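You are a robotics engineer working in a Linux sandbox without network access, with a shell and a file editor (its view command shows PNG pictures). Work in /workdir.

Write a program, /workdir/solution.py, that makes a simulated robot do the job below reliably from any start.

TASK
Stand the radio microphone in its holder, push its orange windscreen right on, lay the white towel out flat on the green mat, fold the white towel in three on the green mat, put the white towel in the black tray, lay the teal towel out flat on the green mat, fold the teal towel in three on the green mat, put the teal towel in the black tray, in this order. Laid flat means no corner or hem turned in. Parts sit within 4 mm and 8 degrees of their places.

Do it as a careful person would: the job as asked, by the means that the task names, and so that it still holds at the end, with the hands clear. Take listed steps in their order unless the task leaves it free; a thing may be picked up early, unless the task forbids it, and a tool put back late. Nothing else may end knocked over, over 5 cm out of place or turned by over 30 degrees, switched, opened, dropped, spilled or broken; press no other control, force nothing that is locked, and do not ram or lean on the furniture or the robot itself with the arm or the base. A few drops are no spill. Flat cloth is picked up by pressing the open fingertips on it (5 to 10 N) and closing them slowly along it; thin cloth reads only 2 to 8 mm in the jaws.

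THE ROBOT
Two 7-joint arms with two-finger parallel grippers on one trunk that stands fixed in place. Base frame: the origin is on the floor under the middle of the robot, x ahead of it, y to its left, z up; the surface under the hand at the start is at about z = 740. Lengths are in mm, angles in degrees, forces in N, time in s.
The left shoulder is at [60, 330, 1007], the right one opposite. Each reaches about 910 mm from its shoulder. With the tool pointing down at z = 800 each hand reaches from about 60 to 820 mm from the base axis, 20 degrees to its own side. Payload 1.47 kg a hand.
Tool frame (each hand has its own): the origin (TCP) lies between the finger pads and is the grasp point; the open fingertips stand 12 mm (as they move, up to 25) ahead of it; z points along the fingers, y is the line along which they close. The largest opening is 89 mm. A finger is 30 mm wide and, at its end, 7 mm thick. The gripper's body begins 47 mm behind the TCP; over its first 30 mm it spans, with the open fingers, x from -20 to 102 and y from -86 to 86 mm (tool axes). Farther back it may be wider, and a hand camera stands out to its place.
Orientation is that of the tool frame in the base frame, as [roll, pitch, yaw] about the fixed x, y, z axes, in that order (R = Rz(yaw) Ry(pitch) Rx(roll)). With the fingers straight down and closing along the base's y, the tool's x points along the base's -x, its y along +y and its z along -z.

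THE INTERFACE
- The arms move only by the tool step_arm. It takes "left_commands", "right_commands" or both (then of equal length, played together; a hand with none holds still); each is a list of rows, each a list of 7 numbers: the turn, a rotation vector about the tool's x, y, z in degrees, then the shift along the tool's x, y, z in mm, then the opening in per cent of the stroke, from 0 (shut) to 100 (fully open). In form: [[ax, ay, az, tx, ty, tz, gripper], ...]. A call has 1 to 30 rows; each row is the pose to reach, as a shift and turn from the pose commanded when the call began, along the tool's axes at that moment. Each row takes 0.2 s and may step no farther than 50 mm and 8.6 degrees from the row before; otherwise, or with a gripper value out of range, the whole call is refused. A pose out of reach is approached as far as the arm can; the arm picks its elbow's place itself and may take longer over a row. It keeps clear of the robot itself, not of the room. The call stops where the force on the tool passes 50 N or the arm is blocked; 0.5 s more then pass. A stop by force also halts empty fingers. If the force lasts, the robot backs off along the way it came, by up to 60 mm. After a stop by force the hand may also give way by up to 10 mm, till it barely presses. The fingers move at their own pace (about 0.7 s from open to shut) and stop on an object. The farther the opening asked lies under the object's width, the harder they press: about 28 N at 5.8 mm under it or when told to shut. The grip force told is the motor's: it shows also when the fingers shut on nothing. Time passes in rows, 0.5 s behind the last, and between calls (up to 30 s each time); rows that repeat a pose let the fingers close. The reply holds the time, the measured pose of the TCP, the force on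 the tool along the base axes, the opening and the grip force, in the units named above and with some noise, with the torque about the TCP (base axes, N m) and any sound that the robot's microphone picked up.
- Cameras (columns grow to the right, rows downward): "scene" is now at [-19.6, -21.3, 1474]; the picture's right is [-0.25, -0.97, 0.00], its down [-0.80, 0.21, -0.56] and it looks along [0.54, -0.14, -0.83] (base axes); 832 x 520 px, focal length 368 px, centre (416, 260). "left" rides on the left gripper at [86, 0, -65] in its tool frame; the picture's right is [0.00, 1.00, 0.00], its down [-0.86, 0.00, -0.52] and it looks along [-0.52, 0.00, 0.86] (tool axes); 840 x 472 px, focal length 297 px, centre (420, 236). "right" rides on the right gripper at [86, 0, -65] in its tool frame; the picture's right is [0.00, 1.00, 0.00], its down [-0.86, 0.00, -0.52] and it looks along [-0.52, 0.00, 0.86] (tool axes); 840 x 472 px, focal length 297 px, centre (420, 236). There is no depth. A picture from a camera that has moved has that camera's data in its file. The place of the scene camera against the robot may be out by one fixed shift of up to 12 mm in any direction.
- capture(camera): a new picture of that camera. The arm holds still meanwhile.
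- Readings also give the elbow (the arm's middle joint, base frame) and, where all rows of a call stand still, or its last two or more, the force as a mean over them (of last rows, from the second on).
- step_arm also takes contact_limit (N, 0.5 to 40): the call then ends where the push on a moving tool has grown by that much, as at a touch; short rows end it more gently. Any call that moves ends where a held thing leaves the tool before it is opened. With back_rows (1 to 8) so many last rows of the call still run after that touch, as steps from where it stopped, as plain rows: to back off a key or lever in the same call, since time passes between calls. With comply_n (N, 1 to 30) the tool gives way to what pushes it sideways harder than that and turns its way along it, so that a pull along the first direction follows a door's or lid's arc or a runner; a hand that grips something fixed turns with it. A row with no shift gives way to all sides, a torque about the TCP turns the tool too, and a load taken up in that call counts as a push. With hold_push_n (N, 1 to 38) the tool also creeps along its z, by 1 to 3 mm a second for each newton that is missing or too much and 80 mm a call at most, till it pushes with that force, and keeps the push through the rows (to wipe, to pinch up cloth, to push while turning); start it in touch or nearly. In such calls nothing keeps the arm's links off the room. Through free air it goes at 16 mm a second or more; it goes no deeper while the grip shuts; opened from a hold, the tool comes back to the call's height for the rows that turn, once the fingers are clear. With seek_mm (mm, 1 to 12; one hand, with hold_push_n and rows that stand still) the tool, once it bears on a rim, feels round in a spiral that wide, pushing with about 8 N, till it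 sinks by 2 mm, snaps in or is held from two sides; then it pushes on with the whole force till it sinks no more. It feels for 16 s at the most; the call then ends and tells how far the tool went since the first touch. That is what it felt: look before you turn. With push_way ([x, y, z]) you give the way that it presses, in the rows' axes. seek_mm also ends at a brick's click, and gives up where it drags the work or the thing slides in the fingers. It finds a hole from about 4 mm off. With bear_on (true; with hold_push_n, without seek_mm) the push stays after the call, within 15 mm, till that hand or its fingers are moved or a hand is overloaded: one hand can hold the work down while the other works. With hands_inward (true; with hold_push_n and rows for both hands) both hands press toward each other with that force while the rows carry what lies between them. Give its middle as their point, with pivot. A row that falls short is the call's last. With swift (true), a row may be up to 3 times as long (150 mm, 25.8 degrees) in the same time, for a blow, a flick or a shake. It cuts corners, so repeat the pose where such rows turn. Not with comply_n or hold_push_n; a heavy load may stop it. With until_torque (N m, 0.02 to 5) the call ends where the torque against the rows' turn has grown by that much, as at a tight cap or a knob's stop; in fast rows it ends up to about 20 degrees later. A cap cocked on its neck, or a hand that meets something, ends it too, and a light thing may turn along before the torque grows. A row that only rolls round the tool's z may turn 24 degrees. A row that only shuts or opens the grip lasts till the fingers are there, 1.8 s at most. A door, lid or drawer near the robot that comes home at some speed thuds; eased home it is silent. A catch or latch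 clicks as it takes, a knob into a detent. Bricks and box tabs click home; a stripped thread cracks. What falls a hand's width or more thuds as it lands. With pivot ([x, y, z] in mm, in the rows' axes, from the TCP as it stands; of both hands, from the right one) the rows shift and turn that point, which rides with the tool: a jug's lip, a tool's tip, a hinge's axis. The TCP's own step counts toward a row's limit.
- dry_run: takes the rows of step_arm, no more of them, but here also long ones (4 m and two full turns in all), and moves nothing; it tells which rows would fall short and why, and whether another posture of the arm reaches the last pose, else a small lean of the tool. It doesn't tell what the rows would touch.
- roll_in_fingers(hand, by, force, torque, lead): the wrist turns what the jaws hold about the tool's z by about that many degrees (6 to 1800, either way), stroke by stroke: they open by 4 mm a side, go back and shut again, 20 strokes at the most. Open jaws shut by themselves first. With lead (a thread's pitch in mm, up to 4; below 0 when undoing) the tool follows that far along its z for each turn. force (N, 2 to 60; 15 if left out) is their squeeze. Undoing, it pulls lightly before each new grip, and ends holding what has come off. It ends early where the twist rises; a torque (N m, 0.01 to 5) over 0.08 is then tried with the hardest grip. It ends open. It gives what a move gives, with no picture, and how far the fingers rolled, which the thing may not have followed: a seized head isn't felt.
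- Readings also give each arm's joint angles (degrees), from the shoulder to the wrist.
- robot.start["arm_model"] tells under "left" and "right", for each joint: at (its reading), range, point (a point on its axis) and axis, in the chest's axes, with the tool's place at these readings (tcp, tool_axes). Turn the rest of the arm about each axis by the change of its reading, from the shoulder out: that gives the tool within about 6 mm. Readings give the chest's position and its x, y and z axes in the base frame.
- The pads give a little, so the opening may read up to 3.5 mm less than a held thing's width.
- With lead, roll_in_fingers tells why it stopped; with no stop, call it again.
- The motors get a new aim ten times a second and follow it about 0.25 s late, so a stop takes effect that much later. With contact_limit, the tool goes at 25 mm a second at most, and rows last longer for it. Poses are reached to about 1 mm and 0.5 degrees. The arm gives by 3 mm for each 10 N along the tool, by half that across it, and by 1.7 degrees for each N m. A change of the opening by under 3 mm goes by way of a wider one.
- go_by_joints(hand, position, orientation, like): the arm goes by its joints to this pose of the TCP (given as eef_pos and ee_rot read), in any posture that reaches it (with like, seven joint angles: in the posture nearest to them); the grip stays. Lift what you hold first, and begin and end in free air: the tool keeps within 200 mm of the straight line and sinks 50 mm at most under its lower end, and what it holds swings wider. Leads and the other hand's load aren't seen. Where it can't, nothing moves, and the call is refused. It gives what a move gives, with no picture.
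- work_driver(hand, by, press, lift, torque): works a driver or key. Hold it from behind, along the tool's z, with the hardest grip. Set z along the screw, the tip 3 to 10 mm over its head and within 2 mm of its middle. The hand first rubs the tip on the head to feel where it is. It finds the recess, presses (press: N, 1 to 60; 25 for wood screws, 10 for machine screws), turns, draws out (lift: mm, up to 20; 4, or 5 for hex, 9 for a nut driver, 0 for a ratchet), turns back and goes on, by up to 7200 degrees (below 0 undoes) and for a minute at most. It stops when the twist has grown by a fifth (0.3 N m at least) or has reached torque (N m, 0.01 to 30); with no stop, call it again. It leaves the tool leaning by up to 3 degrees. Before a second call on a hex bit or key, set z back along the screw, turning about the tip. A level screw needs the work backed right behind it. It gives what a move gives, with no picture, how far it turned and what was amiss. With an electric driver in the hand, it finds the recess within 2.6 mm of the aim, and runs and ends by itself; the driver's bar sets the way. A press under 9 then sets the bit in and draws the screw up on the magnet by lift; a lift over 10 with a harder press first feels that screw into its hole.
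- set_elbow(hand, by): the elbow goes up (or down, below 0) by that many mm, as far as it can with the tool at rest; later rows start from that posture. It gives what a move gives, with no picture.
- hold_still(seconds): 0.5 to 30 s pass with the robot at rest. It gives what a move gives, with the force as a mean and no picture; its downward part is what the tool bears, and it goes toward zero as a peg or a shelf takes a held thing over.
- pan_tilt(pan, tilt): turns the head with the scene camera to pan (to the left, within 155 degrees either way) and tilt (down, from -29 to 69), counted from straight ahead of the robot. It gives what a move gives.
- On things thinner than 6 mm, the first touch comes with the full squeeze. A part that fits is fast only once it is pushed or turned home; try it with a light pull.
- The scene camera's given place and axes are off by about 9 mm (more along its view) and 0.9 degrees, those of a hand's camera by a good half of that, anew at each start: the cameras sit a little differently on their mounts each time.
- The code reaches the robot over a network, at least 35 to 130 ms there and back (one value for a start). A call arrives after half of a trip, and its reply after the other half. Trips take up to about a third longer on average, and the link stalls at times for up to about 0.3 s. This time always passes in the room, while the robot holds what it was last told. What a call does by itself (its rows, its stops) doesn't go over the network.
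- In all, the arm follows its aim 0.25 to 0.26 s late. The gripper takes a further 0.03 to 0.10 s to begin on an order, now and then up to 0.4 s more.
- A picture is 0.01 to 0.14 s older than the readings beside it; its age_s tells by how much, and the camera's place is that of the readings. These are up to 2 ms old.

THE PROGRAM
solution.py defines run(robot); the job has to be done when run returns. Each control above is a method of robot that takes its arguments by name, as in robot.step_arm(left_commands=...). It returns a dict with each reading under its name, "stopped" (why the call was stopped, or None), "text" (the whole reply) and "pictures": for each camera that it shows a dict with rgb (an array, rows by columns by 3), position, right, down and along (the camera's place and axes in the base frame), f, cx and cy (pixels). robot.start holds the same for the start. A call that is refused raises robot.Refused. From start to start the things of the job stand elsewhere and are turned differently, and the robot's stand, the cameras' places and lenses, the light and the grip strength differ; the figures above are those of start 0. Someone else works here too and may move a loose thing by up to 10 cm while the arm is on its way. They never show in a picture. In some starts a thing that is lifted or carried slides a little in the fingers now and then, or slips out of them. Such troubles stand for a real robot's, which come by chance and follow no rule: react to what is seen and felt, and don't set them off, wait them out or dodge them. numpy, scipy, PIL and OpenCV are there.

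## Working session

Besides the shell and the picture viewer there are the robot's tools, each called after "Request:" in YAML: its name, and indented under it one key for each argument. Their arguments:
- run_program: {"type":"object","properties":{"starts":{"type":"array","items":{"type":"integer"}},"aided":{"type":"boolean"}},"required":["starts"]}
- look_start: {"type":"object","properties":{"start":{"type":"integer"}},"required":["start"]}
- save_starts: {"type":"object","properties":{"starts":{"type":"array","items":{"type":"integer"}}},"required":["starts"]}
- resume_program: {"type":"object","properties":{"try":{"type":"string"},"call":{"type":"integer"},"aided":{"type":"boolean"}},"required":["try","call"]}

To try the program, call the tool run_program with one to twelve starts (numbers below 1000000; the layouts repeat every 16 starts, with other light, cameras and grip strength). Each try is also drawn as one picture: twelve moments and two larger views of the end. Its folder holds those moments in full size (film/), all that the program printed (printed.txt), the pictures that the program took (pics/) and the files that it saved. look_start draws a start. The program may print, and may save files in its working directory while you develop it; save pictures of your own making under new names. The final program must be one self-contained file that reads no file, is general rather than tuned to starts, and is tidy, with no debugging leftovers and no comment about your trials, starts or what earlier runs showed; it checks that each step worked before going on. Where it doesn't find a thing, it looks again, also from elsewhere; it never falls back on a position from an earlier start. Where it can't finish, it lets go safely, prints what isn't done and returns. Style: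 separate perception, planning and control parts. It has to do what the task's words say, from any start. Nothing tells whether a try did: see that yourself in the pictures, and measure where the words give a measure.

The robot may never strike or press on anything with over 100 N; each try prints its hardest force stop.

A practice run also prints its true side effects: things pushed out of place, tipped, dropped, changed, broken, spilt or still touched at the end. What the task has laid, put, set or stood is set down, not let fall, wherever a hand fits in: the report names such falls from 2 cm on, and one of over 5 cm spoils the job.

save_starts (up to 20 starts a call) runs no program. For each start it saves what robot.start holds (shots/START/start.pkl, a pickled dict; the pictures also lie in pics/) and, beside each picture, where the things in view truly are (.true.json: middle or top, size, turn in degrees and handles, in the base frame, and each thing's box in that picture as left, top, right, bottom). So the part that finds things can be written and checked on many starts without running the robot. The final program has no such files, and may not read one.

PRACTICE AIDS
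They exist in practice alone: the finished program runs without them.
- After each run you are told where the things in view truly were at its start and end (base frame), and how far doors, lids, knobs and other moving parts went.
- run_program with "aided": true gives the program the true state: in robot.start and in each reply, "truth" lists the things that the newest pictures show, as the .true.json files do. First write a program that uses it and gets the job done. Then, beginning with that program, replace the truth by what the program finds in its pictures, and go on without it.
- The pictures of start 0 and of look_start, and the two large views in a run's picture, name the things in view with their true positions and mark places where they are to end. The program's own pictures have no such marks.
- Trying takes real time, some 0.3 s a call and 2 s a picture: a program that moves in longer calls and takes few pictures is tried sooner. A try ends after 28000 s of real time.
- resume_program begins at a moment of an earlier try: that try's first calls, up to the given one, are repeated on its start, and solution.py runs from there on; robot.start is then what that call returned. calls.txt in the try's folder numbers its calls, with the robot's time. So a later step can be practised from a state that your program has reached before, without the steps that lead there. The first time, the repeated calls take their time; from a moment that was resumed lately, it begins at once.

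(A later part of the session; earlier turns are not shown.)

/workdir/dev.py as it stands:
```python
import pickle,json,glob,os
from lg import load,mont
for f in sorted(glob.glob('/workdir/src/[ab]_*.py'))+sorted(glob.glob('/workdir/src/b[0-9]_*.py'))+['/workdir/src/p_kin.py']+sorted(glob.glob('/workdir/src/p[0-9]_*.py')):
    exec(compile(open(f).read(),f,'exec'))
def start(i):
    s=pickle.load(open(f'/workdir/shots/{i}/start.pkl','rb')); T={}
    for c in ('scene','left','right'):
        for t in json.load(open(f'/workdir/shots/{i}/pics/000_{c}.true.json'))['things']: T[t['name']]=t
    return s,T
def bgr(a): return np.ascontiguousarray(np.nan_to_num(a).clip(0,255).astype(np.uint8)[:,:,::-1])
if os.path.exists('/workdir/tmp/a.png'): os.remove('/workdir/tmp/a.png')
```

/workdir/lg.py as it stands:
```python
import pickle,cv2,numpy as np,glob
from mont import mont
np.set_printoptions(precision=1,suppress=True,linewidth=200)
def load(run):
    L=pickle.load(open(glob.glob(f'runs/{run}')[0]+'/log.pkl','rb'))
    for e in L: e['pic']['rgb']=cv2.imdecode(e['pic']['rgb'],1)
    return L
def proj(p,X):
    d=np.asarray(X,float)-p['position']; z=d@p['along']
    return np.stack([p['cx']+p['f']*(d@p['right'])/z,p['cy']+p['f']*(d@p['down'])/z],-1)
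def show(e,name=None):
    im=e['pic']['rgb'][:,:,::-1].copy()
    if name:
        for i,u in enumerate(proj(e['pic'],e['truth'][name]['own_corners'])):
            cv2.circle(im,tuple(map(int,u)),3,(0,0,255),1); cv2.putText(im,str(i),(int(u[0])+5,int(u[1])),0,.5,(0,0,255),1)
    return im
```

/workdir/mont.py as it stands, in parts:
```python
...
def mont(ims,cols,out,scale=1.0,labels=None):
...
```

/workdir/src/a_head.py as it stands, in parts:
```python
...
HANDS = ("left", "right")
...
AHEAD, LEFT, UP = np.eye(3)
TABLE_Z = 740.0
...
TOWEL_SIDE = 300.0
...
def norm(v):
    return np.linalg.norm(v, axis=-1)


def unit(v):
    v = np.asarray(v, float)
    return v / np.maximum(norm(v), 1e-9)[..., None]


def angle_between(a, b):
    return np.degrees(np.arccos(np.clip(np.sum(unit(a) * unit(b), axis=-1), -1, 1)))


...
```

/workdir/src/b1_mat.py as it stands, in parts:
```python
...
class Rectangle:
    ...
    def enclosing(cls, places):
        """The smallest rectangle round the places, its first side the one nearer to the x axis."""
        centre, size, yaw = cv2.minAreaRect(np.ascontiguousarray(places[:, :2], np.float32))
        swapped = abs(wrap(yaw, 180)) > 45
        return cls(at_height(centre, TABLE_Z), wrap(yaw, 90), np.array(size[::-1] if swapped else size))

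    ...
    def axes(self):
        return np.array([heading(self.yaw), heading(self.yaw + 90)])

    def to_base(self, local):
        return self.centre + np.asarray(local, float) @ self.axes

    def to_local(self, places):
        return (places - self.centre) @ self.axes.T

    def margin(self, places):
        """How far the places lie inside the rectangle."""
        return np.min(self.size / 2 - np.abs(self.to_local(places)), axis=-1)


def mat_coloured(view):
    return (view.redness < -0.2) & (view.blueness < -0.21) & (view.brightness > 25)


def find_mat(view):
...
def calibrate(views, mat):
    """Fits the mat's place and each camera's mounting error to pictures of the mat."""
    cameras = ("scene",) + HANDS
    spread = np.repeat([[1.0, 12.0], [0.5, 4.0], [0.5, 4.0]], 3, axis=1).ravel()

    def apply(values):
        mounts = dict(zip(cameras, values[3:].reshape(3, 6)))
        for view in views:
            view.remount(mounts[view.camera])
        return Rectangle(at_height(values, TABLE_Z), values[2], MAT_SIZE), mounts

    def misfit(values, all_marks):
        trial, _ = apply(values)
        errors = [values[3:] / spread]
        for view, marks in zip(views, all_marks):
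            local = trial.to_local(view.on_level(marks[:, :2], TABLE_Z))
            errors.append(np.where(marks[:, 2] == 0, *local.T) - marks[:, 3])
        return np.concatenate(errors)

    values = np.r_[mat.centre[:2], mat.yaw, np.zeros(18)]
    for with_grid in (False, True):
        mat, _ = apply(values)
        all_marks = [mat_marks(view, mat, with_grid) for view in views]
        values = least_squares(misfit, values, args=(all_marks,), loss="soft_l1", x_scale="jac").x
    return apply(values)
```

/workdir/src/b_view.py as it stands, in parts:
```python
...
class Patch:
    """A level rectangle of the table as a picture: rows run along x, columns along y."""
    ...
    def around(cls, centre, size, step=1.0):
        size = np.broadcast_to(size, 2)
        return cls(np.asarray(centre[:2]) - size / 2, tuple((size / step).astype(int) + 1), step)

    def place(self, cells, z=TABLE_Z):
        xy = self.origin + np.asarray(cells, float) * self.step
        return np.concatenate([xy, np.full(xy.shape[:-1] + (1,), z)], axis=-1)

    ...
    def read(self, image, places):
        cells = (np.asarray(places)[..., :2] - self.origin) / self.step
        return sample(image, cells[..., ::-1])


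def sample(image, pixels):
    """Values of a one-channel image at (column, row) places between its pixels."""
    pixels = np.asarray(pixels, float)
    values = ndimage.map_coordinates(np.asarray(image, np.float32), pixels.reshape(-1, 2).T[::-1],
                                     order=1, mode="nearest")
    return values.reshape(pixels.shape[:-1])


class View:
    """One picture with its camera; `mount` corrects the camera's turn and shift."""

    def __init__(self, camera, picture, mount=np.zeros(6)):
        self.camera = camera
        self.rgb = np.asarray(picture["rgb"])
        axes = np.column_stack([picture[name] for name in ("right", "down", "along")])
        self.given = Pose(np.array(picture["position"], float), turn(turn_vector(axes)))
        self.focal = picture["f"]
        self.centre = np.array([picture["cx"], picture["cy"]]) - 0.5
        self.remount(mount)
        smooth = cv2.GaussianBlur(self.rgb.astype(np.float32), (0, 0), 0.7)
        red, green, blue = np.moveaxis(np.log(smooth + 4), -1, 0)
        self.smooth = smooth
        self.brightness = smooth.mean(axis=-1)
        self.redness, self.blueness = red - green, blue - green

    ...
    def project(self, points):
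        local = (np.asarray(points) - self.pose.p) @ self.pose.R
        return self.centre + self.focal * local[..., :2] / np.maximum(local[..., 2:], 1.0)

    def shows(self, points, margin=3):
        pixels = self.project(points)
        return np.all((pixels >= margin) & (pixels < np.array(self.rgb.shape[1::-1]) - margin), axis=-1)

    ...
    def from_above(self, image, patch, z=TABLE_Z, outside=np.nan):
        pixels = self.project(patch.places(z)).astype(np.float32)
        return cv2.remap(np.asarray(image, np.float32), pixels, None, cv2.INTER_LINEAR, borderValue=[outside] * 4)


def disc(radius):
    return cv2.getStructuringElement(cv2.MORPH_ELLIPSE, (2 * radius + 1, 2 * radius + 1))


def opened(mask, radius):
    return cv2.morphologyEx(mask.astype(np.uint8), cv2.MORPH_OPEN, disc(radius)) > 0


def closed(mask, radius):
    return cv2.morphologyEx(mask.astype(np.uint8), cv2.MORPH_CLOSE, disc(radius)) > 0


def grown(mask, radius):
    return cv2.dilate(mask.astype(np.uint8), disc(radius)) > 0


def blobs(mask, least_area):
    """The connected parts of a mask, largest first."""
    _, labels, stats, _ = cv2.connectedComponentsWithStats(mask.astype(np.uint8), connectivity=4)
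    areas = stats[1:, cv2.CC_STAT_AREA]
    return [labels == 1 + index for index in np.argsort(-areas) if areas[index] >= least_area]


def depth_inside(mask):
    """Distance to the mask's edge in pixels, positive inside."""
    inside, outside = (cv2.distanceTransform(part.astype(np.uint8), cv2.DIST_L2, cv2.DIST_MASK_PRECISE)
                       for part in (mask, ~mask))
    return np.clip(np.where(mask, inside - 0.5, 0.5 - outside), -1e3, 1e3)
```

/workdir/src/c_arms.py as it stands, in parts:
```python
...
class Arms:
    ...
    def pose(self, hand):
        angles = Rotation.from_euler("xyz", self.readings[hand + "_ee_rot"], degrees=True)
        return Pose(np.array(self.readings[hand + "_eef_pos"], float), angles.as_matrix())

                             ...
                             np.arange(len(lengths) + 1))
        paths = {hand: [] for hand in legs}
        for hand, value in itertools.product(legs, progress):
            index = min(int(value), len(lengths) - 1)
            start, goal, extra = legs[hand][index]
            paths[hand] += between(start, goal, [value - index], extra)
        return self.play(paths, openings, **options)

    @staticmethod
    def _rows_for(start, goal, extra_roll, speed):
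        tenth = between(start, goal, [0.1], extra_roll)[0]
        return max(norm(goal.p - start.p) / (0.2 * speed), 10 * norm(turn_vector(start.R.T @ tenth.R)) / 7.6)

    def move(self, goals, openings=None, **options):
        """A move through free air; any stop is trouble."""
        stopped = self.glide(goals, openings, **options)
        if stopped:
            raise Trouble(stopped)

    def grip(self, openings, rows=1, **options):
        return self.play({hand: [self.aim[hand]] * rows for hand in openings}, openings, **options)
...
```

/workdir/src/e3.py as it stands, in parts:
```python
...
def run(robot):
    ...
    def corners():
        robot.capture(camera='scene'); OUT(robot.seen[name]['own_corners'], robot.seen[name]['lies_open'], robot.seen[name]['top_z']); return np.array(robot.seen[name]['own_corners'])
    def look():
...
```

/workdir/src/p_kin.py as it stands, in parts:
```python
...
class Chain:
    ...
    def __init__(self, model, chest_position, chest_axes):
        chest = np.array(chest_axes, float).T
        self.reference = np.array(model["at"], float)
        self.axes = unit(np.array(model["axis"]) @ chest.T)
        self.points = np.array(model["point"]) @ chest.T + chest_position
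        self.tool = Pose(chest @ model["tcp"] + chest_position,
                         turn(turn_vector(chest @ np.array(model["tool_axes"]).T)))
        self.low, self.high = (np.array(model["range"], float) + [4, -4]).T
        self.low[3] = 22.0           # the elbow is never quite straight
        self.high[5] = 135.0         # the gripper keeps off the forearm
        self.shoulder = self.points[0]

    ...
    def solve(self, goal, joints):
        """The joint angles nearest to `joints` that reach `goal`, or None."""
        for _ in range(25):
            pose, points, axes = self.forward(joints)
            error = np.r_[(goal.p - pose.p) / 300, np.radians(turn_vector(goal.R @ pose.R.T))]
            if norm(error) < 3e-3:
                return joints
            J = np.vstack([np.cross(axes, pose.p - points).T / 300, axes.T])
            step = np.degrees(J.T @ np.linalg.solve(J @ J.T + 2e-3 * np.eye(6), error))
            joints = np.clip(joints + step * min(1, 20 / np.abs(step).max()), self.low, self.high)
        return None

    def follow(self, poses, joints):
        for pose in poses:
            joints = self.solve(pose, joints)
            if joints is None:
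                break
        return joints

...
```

View /workdir/tmp/a.png

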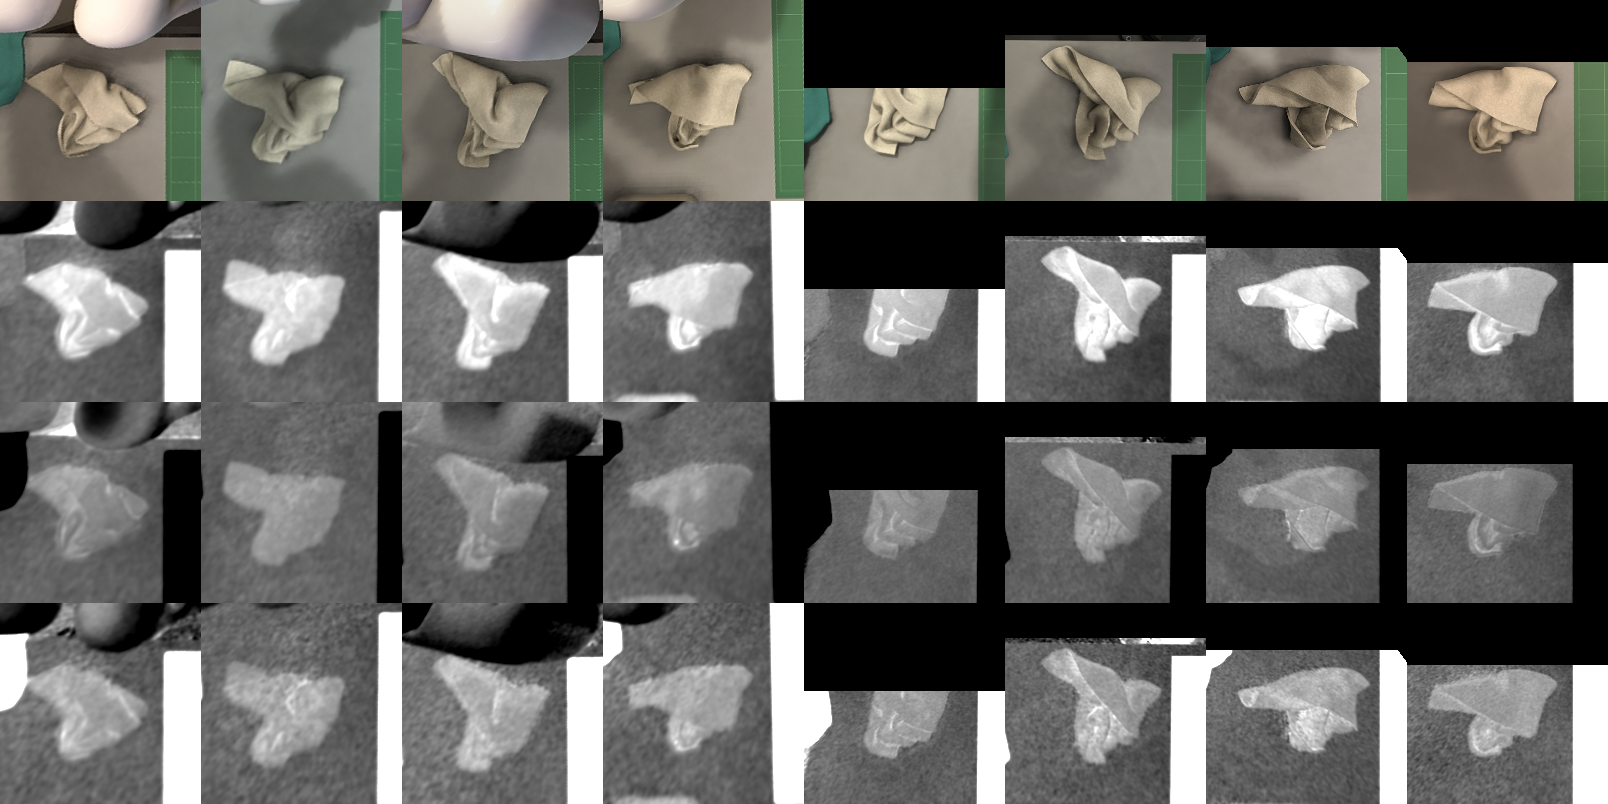

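```bash
cd /workdir; python3 - <<'E'
s=open('src/b_view.py').read()
s=s.replace('''    """One picture with its camera; `mount` corrects the camera's turn and shift."""

    def __init__(self, camera, picture, mount=np.zeros(6)):''','''    """One picture with its camera; `mount` corrects the camera's turn and shift, `cast` its colours."""

    def __init__(self, camera, picture, mount=np.zeros(6), cast=(0.0, 0.0)):''')
s=s.replace("self.redness, self.blueness = red - green, blue - green","self.redness, self.blueness = red - green - cast[0], blue - green - cast[1]")
open('src/b_view.py','w').write(s)
s=open('src/b1_mat.py').read()
s=s.replace("(view.blueness < -0.21)","(view.blueness < -0.18)")
s+='''def colour_cast(view, mat):
    """Redness and blueness of the grey table round the mat."""
    places = Patch.around(mat.centre, mat.size + 70, step=4).places()
    ring = places[(mat.margin(places) < -10) & view.shows(places)]
    redness, blueness, brightness = (sample(image, view.project(ring))
                                     for image in (view.redness, view.blueness, view.brightness))
    grey = (brightness > 70) & (abs(redness) < 0.2)
    return np.median(redness[grey]), np.median(blueness[grey])


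'''
open('src/b1_mat.py','w').write(s)
s=open('src/p_kin.py').read()
s=s.replace("self.low[3] = 22.0           # the elbow is never quite straight","self.low[3], self.high[3] = 30.0, 179.0      # the elbow is never quite straight")
s=s.replace("self.high[5] = 135.0         # the","self.high[5] = 135.0                         # the")
s=s.replace('''            step = np.degrees(J.T @ np.linalg.solve(J @ J.T + 2e-3 * np.eye(6), error))
''','''            step = self._damped_step(J, error)
            stuck = np.where(step > 0, joints >= self.high, joints <= self.low)
            if stuck.any():
                step = self._damped_step(J * ~stuck, error)
''')
s=s.replace('''    def follow(self''','''    @staticmethod
    def _damped_step(J, error):
        return np.degrees(J.T @ np.linalg.solve(J @ J.T + 2e-3 * np.eye(6), error))

    def follow(self''')
open('src/p_kin.py','w').write(s)
E
cat > src/b2_towel.py <<'E'
# ----------------------------------------------------------------------------
# Perception: towels and the tray
# ----------------------------------------------------------------------------

CLOTH_Z = TABLE_Z + 3
TRAY_SIZE = np.array([250.0, 350.0])
TRAY_FLOOR = TABLE_Z + 4
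TRAY_RIM = TABLE_Z + 25


def towel_likeness(view, colour):
    """Above zero where a pixel has the towel's colour."""
    if colour == "teal":
        return np.minimum.reduce([view.blueness + 0.17, 0.09 - view.blueness, -0.3 - view.redness])
    yellowness = -cv2.GaussianBlur(view.blueness, (0, 0), 0.8)
    return np.minimum.reduce([view.redness + 0.18, 0.25 - view.redness, 3 * (yellowness - 0.045),
                              (view.brightness - 32) / 100])


def own_fingers(view):
    """Where a hand camera sees its own black fingers."""
    hidden = np.zeros(view.brightness.shape, bool)
    if view.camera in HANDS:
        black = (view.brightness < 60) & (view.redness > -0.25)
        black[:250] = False
        for part in blobs(opened(black, 2), 1500):
            hidden |= part & part[-1].any()
    return grown(hidden, 5)


@dataclass
class Hem:
    """The outline from a corner on, for as long as it runs smoothly."""
    places: np.ndarray
    inward: np.ndarray
    heights: np.ndarray

    @property
    def length(self):
        return Outline.SPACING * (len(self.places) - 1)

    def at(self, distance):
        index = int(np.clip(distance / Outline.SPACING, 0, len(self.places) - 1))
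        return self.places[index], self.inward[index]


@dataclass
class Corner:
    place: np.ndarray
    inward: np.ndarray
    angle: float
    bluntness: float
    height: float
    hems: tuple

    @property
    def trust(self):
        """From 0 to 1: how much this looks like a single one of the towel's own corners."""
        shortest = min(hem.length for hem in self.hems)
        doubt = (((self.angle - 91) / 17) ** 2 + (max(self.bluntness - 2, 0) / 3) ** 2
                 + (max(self.height - 3, 0) / 12) ** 2 + (max(45 - shortest, 0) / 25) ** 2)
        return float(np.exp(-doubt))


class Outline:
    """A towel's footprint, cut from views that look at it from different sides.

    Along a hem that lies on the table the views agree; at a raised fold they part.
    """

    SPACING = 2.0

    def __init__(self, views, patch, depths, mask):
        self.patch, self.mask = patch, mask
        cells = np.argwhere(mask)
        self.centre = patch.place(cells.mean(axis=0))
        self.coverage = len(cells) * patch.step ** 2 / TOWEL_SIDE ** 2
        self.places = self._trace(patch, mask)
        self.box = Rectangle.enclosing(self.places)
        self.tangents = unit(np.roll(self.places, -4, axis=0) - np.roll(self.places, 4, axis=0))
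        self.inward = np.cross(UP, self.tangents)
        self.heights = self._edge_heights(views, depths)
        self.corners = self._find_corners()

    @classmethod
    def find(cls, views, colour, patch):
        depths, votes = [], 0
        for view in views:
            likeness = towel_likeness(view, colour)
            likeness[own_fingers(view)] = np.nan
            above = view.from_above(likeness, patch, CLOTH_Z)
            cloth = ndimage.binary_fill_holes(closed(above > 0, 2))
            unseen = np.isnan(above)
            depths.append(np.where(unseen, np.nan, depth_inside(cloth | unseen) * patch.step))
            votes = votes + (cloth & ~unseen)
        footprint = ~np.any(np.array(depths) < 0, axis=0) & (votes >= min(2, len(views)))
        parts = blobs(opened(footprint, 2), 6000 / patch.step ** 2)
        return cls(views, patch, depths, ndimage.binary_fill_holes(parts[0])) if parts else None

    def _trace(self, patch, mask):
        """Evenly spaced places round the mask, counterclockwise from above."""
        contours, _ = cv2.findContours(mask.astype(np.uint8), cv2.RETR_EXTERNAL, cv2.CHAIN_APPROX_NONE)
        ring = patch.place(max(contours, key=len)[:, 0, ::-1])
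        if np.cross(ring, np.roll(ring, -1, axis=0))[:, 2].sum() < 0:
            ring = ring[::-1]
        ring = ndimage.gaussian_filter1d(ring, 1.2, axis=0, mode="wrap")
        ring = np.vstack([ring, ring[:1]])
        run = np.r_[0, np.cumsum(norm(np.diff(ring, axis=0)))]
        stations = np.arange(0, run[-1], self.SPACING)
        return np.column_stack([np.interp(stations, run, column) for column in ring.T])

    def _edge_heights(self, views, depths):
        """How high the cloth stands at each place of the outline, by parallax."""
        overhangs = np.array([self.patch.read(depth, self.places) for depth in depths]).T
        slopes = np.array([np.sum(self.inward * (view.pose.p - self.places), axis=1) / (view.pose.p[2] - TABLE_Z)
                           for view in views]).T
        heights = np.full(len(self.places), np.inf)
        for a, b in itertools.permutations(range(len(views)), 2):
            lever = slopes[:, b] - slopes[:, a]
            height = np.abs(overhangs[:, b] - overhangs[:, a]) / np.maximum(lever, 0.35)
            heights = np.fmin(heights, np.where(lever > 0.35, height, np.nan))
        return np.where(np.isfinite(heights), heights, 6.0)

    def _find_corners(self):
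        count, corners = len(self.places), []
        ahead, behind = (unit(np.roll(self.places, -12 * way, axis=0) - self.places) for way in (1, -1))
        bend = (180 - angle_between(ahead, behind)) * np.sign(np.cross(ahead, behind)[:, 2])
        for index in np.flatnonzero((bend > 42) & (bend == ndimage.maximum_filter1d(bend, 19, mode="wrap"))):
            flanks = [(index + way * np.arange(3, 15)) % count for way in (1, -1)]
            middles = [self.places[flank].mean(axis=0) for flank in flanks]
            ways = [unit(np.polyfit(np.arange(12), self.places[flank], 1)[0]) for flank in flanks]
            along = np.linalg.lstsq(np.column_stack([ways[0], -ways[1]]), middles[1] - middles[0], rcond=None)[0]
            apex = middles[0] + along[0] * ways[0]
            bluntness = norm(self.places - apex).min()
            height = np.mean([np.median(self.heights[flank]) for flank in flanks])
            corners.append(Corner(apex if bluntness < 5 else self.places[index], unit(sum(ways)),
                                  angle_between(*ways), bluntness, height,
                                  (self._hem(index, 1), self._hem(index, -1))))
        return corners

    def _hem(self, index, way):
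        order = (index + way * np.arange(int(1.05 * TOWEL_SIDE / self.SPACING) + 12)) % len(self.places)
        tangents = self.tangents[order]
        kinks = np.r_[np.zeros(11), angle_between(tangents[6:-10], tangents[16:])]
        ends = np.flatnonzero((kinks > 27) | (angle_between(tangents[:len(kinks)], tangents[9]) > 55) & (kinks > 0))
        last = ends[0] + np.argmax(kinks[ends[0]:ends[0] + 9]) if len(ends) else len(kinks)
        order = order[:min(last, int(1.02 * TOWEL_SIDE / self.SPACING)) + 1]
        inward = self.inward[order[np.clip(np.arange(len(order)), 6, len(order) - 6)]]
        return Hem(self.places[order], unit(ndimage.uniform_filter1d(inward, 11, axis=0)), self.heights[order])

    def fitted_box(self):
        """The rectangle through the middle of the outline's four sides."""
        box = self.box
        for _ in range(2):
            local = box.to_local(self.places)
            lines = np.zeros((2, 2, 2))
            for axis, end in itertools.product((0, 1), (0, 1)):
                side = local[(abs(local[:, 1 - axis]) < 0.4 * box.size[1 - axis])
                             & ((self.inward @ box.axes[axis] < 0) == end)]
                if len(side) < 5:
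                    return box
                lines[axis, end] = np.polyfit(side[:, 1 - axis], side[:, axis], 1)
            slope = np.average([-lines[0, :, 0].mean(), lines[1, :, 0].mean()], weights=box.size[::-1] ** 2)
            box = Rectangle(box.to_base(lines[:, :, 1].mean(axis=1)), box.yaw + np.degrees(np.arctan(slope)),
                            np.abs(lines[:, 1, 1] - lines[:, 0, 1]))
        return box

    def is_rectangle(self, least, most, slack):
        """Whether the footprint is a whole rectangle with sides between `least` and `most`."""
        box = self.fitted_box()
        corners = box.to_base(np.array([[1, 1], [1, -1], [-1, 1], [-1, -1]]) * box.size / 2)
        missing = max(norm(self.places - corner).min() for corner in corners)
        return bool(np.all(box.size >= least) and np.all(box.size <= most)
                    and np.abs(box.margin(self.places)).max() < slack and missing < 1.4 * slack)


def find_tray(view):
    """The tray, by the thin dark line of its rim."""
    patch = Patch.around([420, 330], np.array([720, 960]), step=3)
    shade = np.log(view.from_above(view.brightness, patch, TRAY_RIM - 10, outside=100) + 10)
    lines = np.minimum(cv2.morphologyEx(shade, cv2.MORPH_BLACKHAT, disc(6)), 0.6)
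    stencil = Patch.around([0, 0], 444, step=3).places()
    best, tray = 0.2, None
    for yaw in np.arange(-60.0, 61, 1.5):
        rim = np.exp(-((Rectangle(TABLE_Z * UP, yaw, TRAY_SIZE).margin(stencil) - 2) / 4) ** 2)
        match = cv2.filter2D(lines, -1, (rim / rim.sum()).astype(np.float32), borderType=cv2.BORDER_CONSTANT)
        if match.max() > best:
            best = match.max()
            tray = Rectangle(patch.place(np.unravel_index(match.argmax(), match.shape)), yaw, TRAY_SIZE)
    return tray


E
cat >> dev.py <<'E'
def draw_outline(o,view,truth=None,grasps=None,P=None,text=''):
    P=P or o.patch
    im=bgr(view.from_above(view.rgb,P,743))[::-1,::-1].copy()
    def px(X):
        c=(np.asarray(X)[:2]-P.origin)/P.step; return (int(round(P.shape[1]-1-c[1])),int(round(P.shape[0]-1-c[0])))
    if o is not None:
        for X,h in zip(o.places,o.heights): cv2.circle(im,px(X),1,(255,255,0) if h<4 else (0,200,255) if h<9 else (0,0,255),-1)
        for c in o.corners:
            cv2.putText(im,'%.1f'%c.trust,px(c.place-22*c.inward+[0,12,0]),0,.5,(0,255,255) if c.trust>.3 else (0,0,0),1+(c.trust>.3))
            if c.trust>.3:
                for h in c.hems: cv2.circle(im,px(h.places[-1]),4,(255,255,255),1)
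    for i,X in enumerate(truth or []): cv2.circle(im,px(X),5,(255,0,255),2)
    for g in grasps or []: cv2.line(im,px(g.edge-8*g.inward),px(g.edge+g.bite*g.inward),(255,0,0),4)
    cv2.putText(im,text,(4,im.shape[0]-8),0,.6,(255,255,255),2)
    return im
E
cat > t3.py <<'E'
from dev import *
import time
ims=[]
for r in (1,3,6):
    L=load(f'004_start{r}'); s,T=start(r); col='white' if r==1 else 'teal'
    V=[View(c,p) for c,p in s['pictures'].items() if c!='scene']+[View(e['cam'],e['pic']) for e in L[2:5]]
    m,mo=calibrate(V,find_mat(V[-1])); cast={v.camera:colour_cast(v,m) for v in V[2:]}
    print([(v.camera,np.round(colour_cast(v,m),3).tolist()) for v in V][:4] if r==1 else '')
    for k in range(len(L)-2):
        if [e['cam'] for e in L[k:k+3]]==['left','right','scene'] and L[k+2]['n']-L[k]['n']==2:
            W=[View(e['cam'],e['pic'],mo[e['cam']],cast[e['cam']]) for e in L[k:k+3]]; t=time.time()
            o=Outline.find(W,col,Patch.around(m.centre,m.size+60)); b=o.fitted_box()
            print(round(time.time()-t,2),round(o.coverage,2),b.size,o.is_rectangle(290,312,8),[(round(c.angle),round(c.bluntness),round(c.height),[h.length for h in c.hems]) for c in o.corners])
            ims.append(draw_outline(o,W[2],L[k+2]['truth'][col+' towel']['own_corners']))
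mont(ims,3,'tmp/a.png',0.8)
for i in range(16):
    s,T=start(i); t=find_tray(View('scene',s['pictures']['scene'])); print(t and (np.round(t.centre-T['stage tray']['top'])[:2].tolist(),t.yaw-T['stage tray']['yaw']-90.),end=' ')
E
python3 t3.py | sed 's/np.float64//g'
```

```text
[('right', [0.004999999888241291, -0.054999999701976776]), ('left', [0.01899999938905239, -0.057999998331069946]), ('left', [0.01899999938905239, -0.04899999871850014]), ('right', [0.006000000052154064, -0.054999999701976776])]
0.17 0.38 [109.7 265.8] False [(85, 2, 3, [32.0, 306.0]), (112, 2, 5, [130.0, 34.0]), (38, 2, 7, [86.0, 26.0]), (88, 5, 4, [38.0, 88.0]), (85, 8, 9, [36.0, 22.0]), (91, 3, 3, [50.0, 110.0])]
0.13 0.41 [141.8 246.7] False [(103, 2, 4, [66.0, 266.0]), (92, 3, 2, [298.0, 66.0]), (91, 2, 3, [114.0, 298.0]), (88, 3, 6, [26.0, 30.0]), (116, 1, 9, [56.0, 22.0])]
0.13 0.7 [137.  240.5] False [(150, 1, 9, [22.0, 38.0]), (64, 1, 29, [22.0, 134.0]), (122, 1, 39, [118.0, 44.0]), (76, 3, 7, [250.0, 116.0]), (96, 2, 4, [38.0, 252.0]), (120, 1, 6, [22.0, 40.0]), (78, 1, 3, [246.0, 76.0]), (79, 1, 6, [32.0, 248.0])]

0.09 0.5 [171.9 270.8] False [(112, 2, 9, [188.0, 228.0]), (92, 3, 3, [170.0, 192.0]), (85, 0, 10, [22.0, 172.0]), (101, 2, 3, [32.0, 38.0])]

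0.14 0.38 [108.9 334.2] False [(130, 2, 4, [108.0, 236.0]), (90, 1, 4, [50.0, 106.0]), (127, 1, 6, [114.0, 50.0]), (86, 5, 8, [42.0, 38.0]), (96, 4, 6, [90.0, 194.0])]
([9.0, -5.0], (-1.0)) ([4.0, -8.0], (-0.5)) ([6.0, 1.0], (0.5)) ([9.0, 14.0], (0.5)) ([7.0, -1.0], (0.0)) ([5.0, -13.0], (-0.5)) ([2.0, 8.0], (1.0)) ([-10.0, 0.0], (-0.5)) ([-6.0, 16.0], (0.0)) ([-14.0, 8.0], (0.5)) ([13.0, 18.0], (-0.5)) ([-35.0, 7.0], (1.0)) ([11.0, -11.0], (-1.5)) ([-2.0, 14.0], (0.0)) ([20.0, 1.0], (-0.5)) ([3.0, 38.0], (-0.5)) 
```

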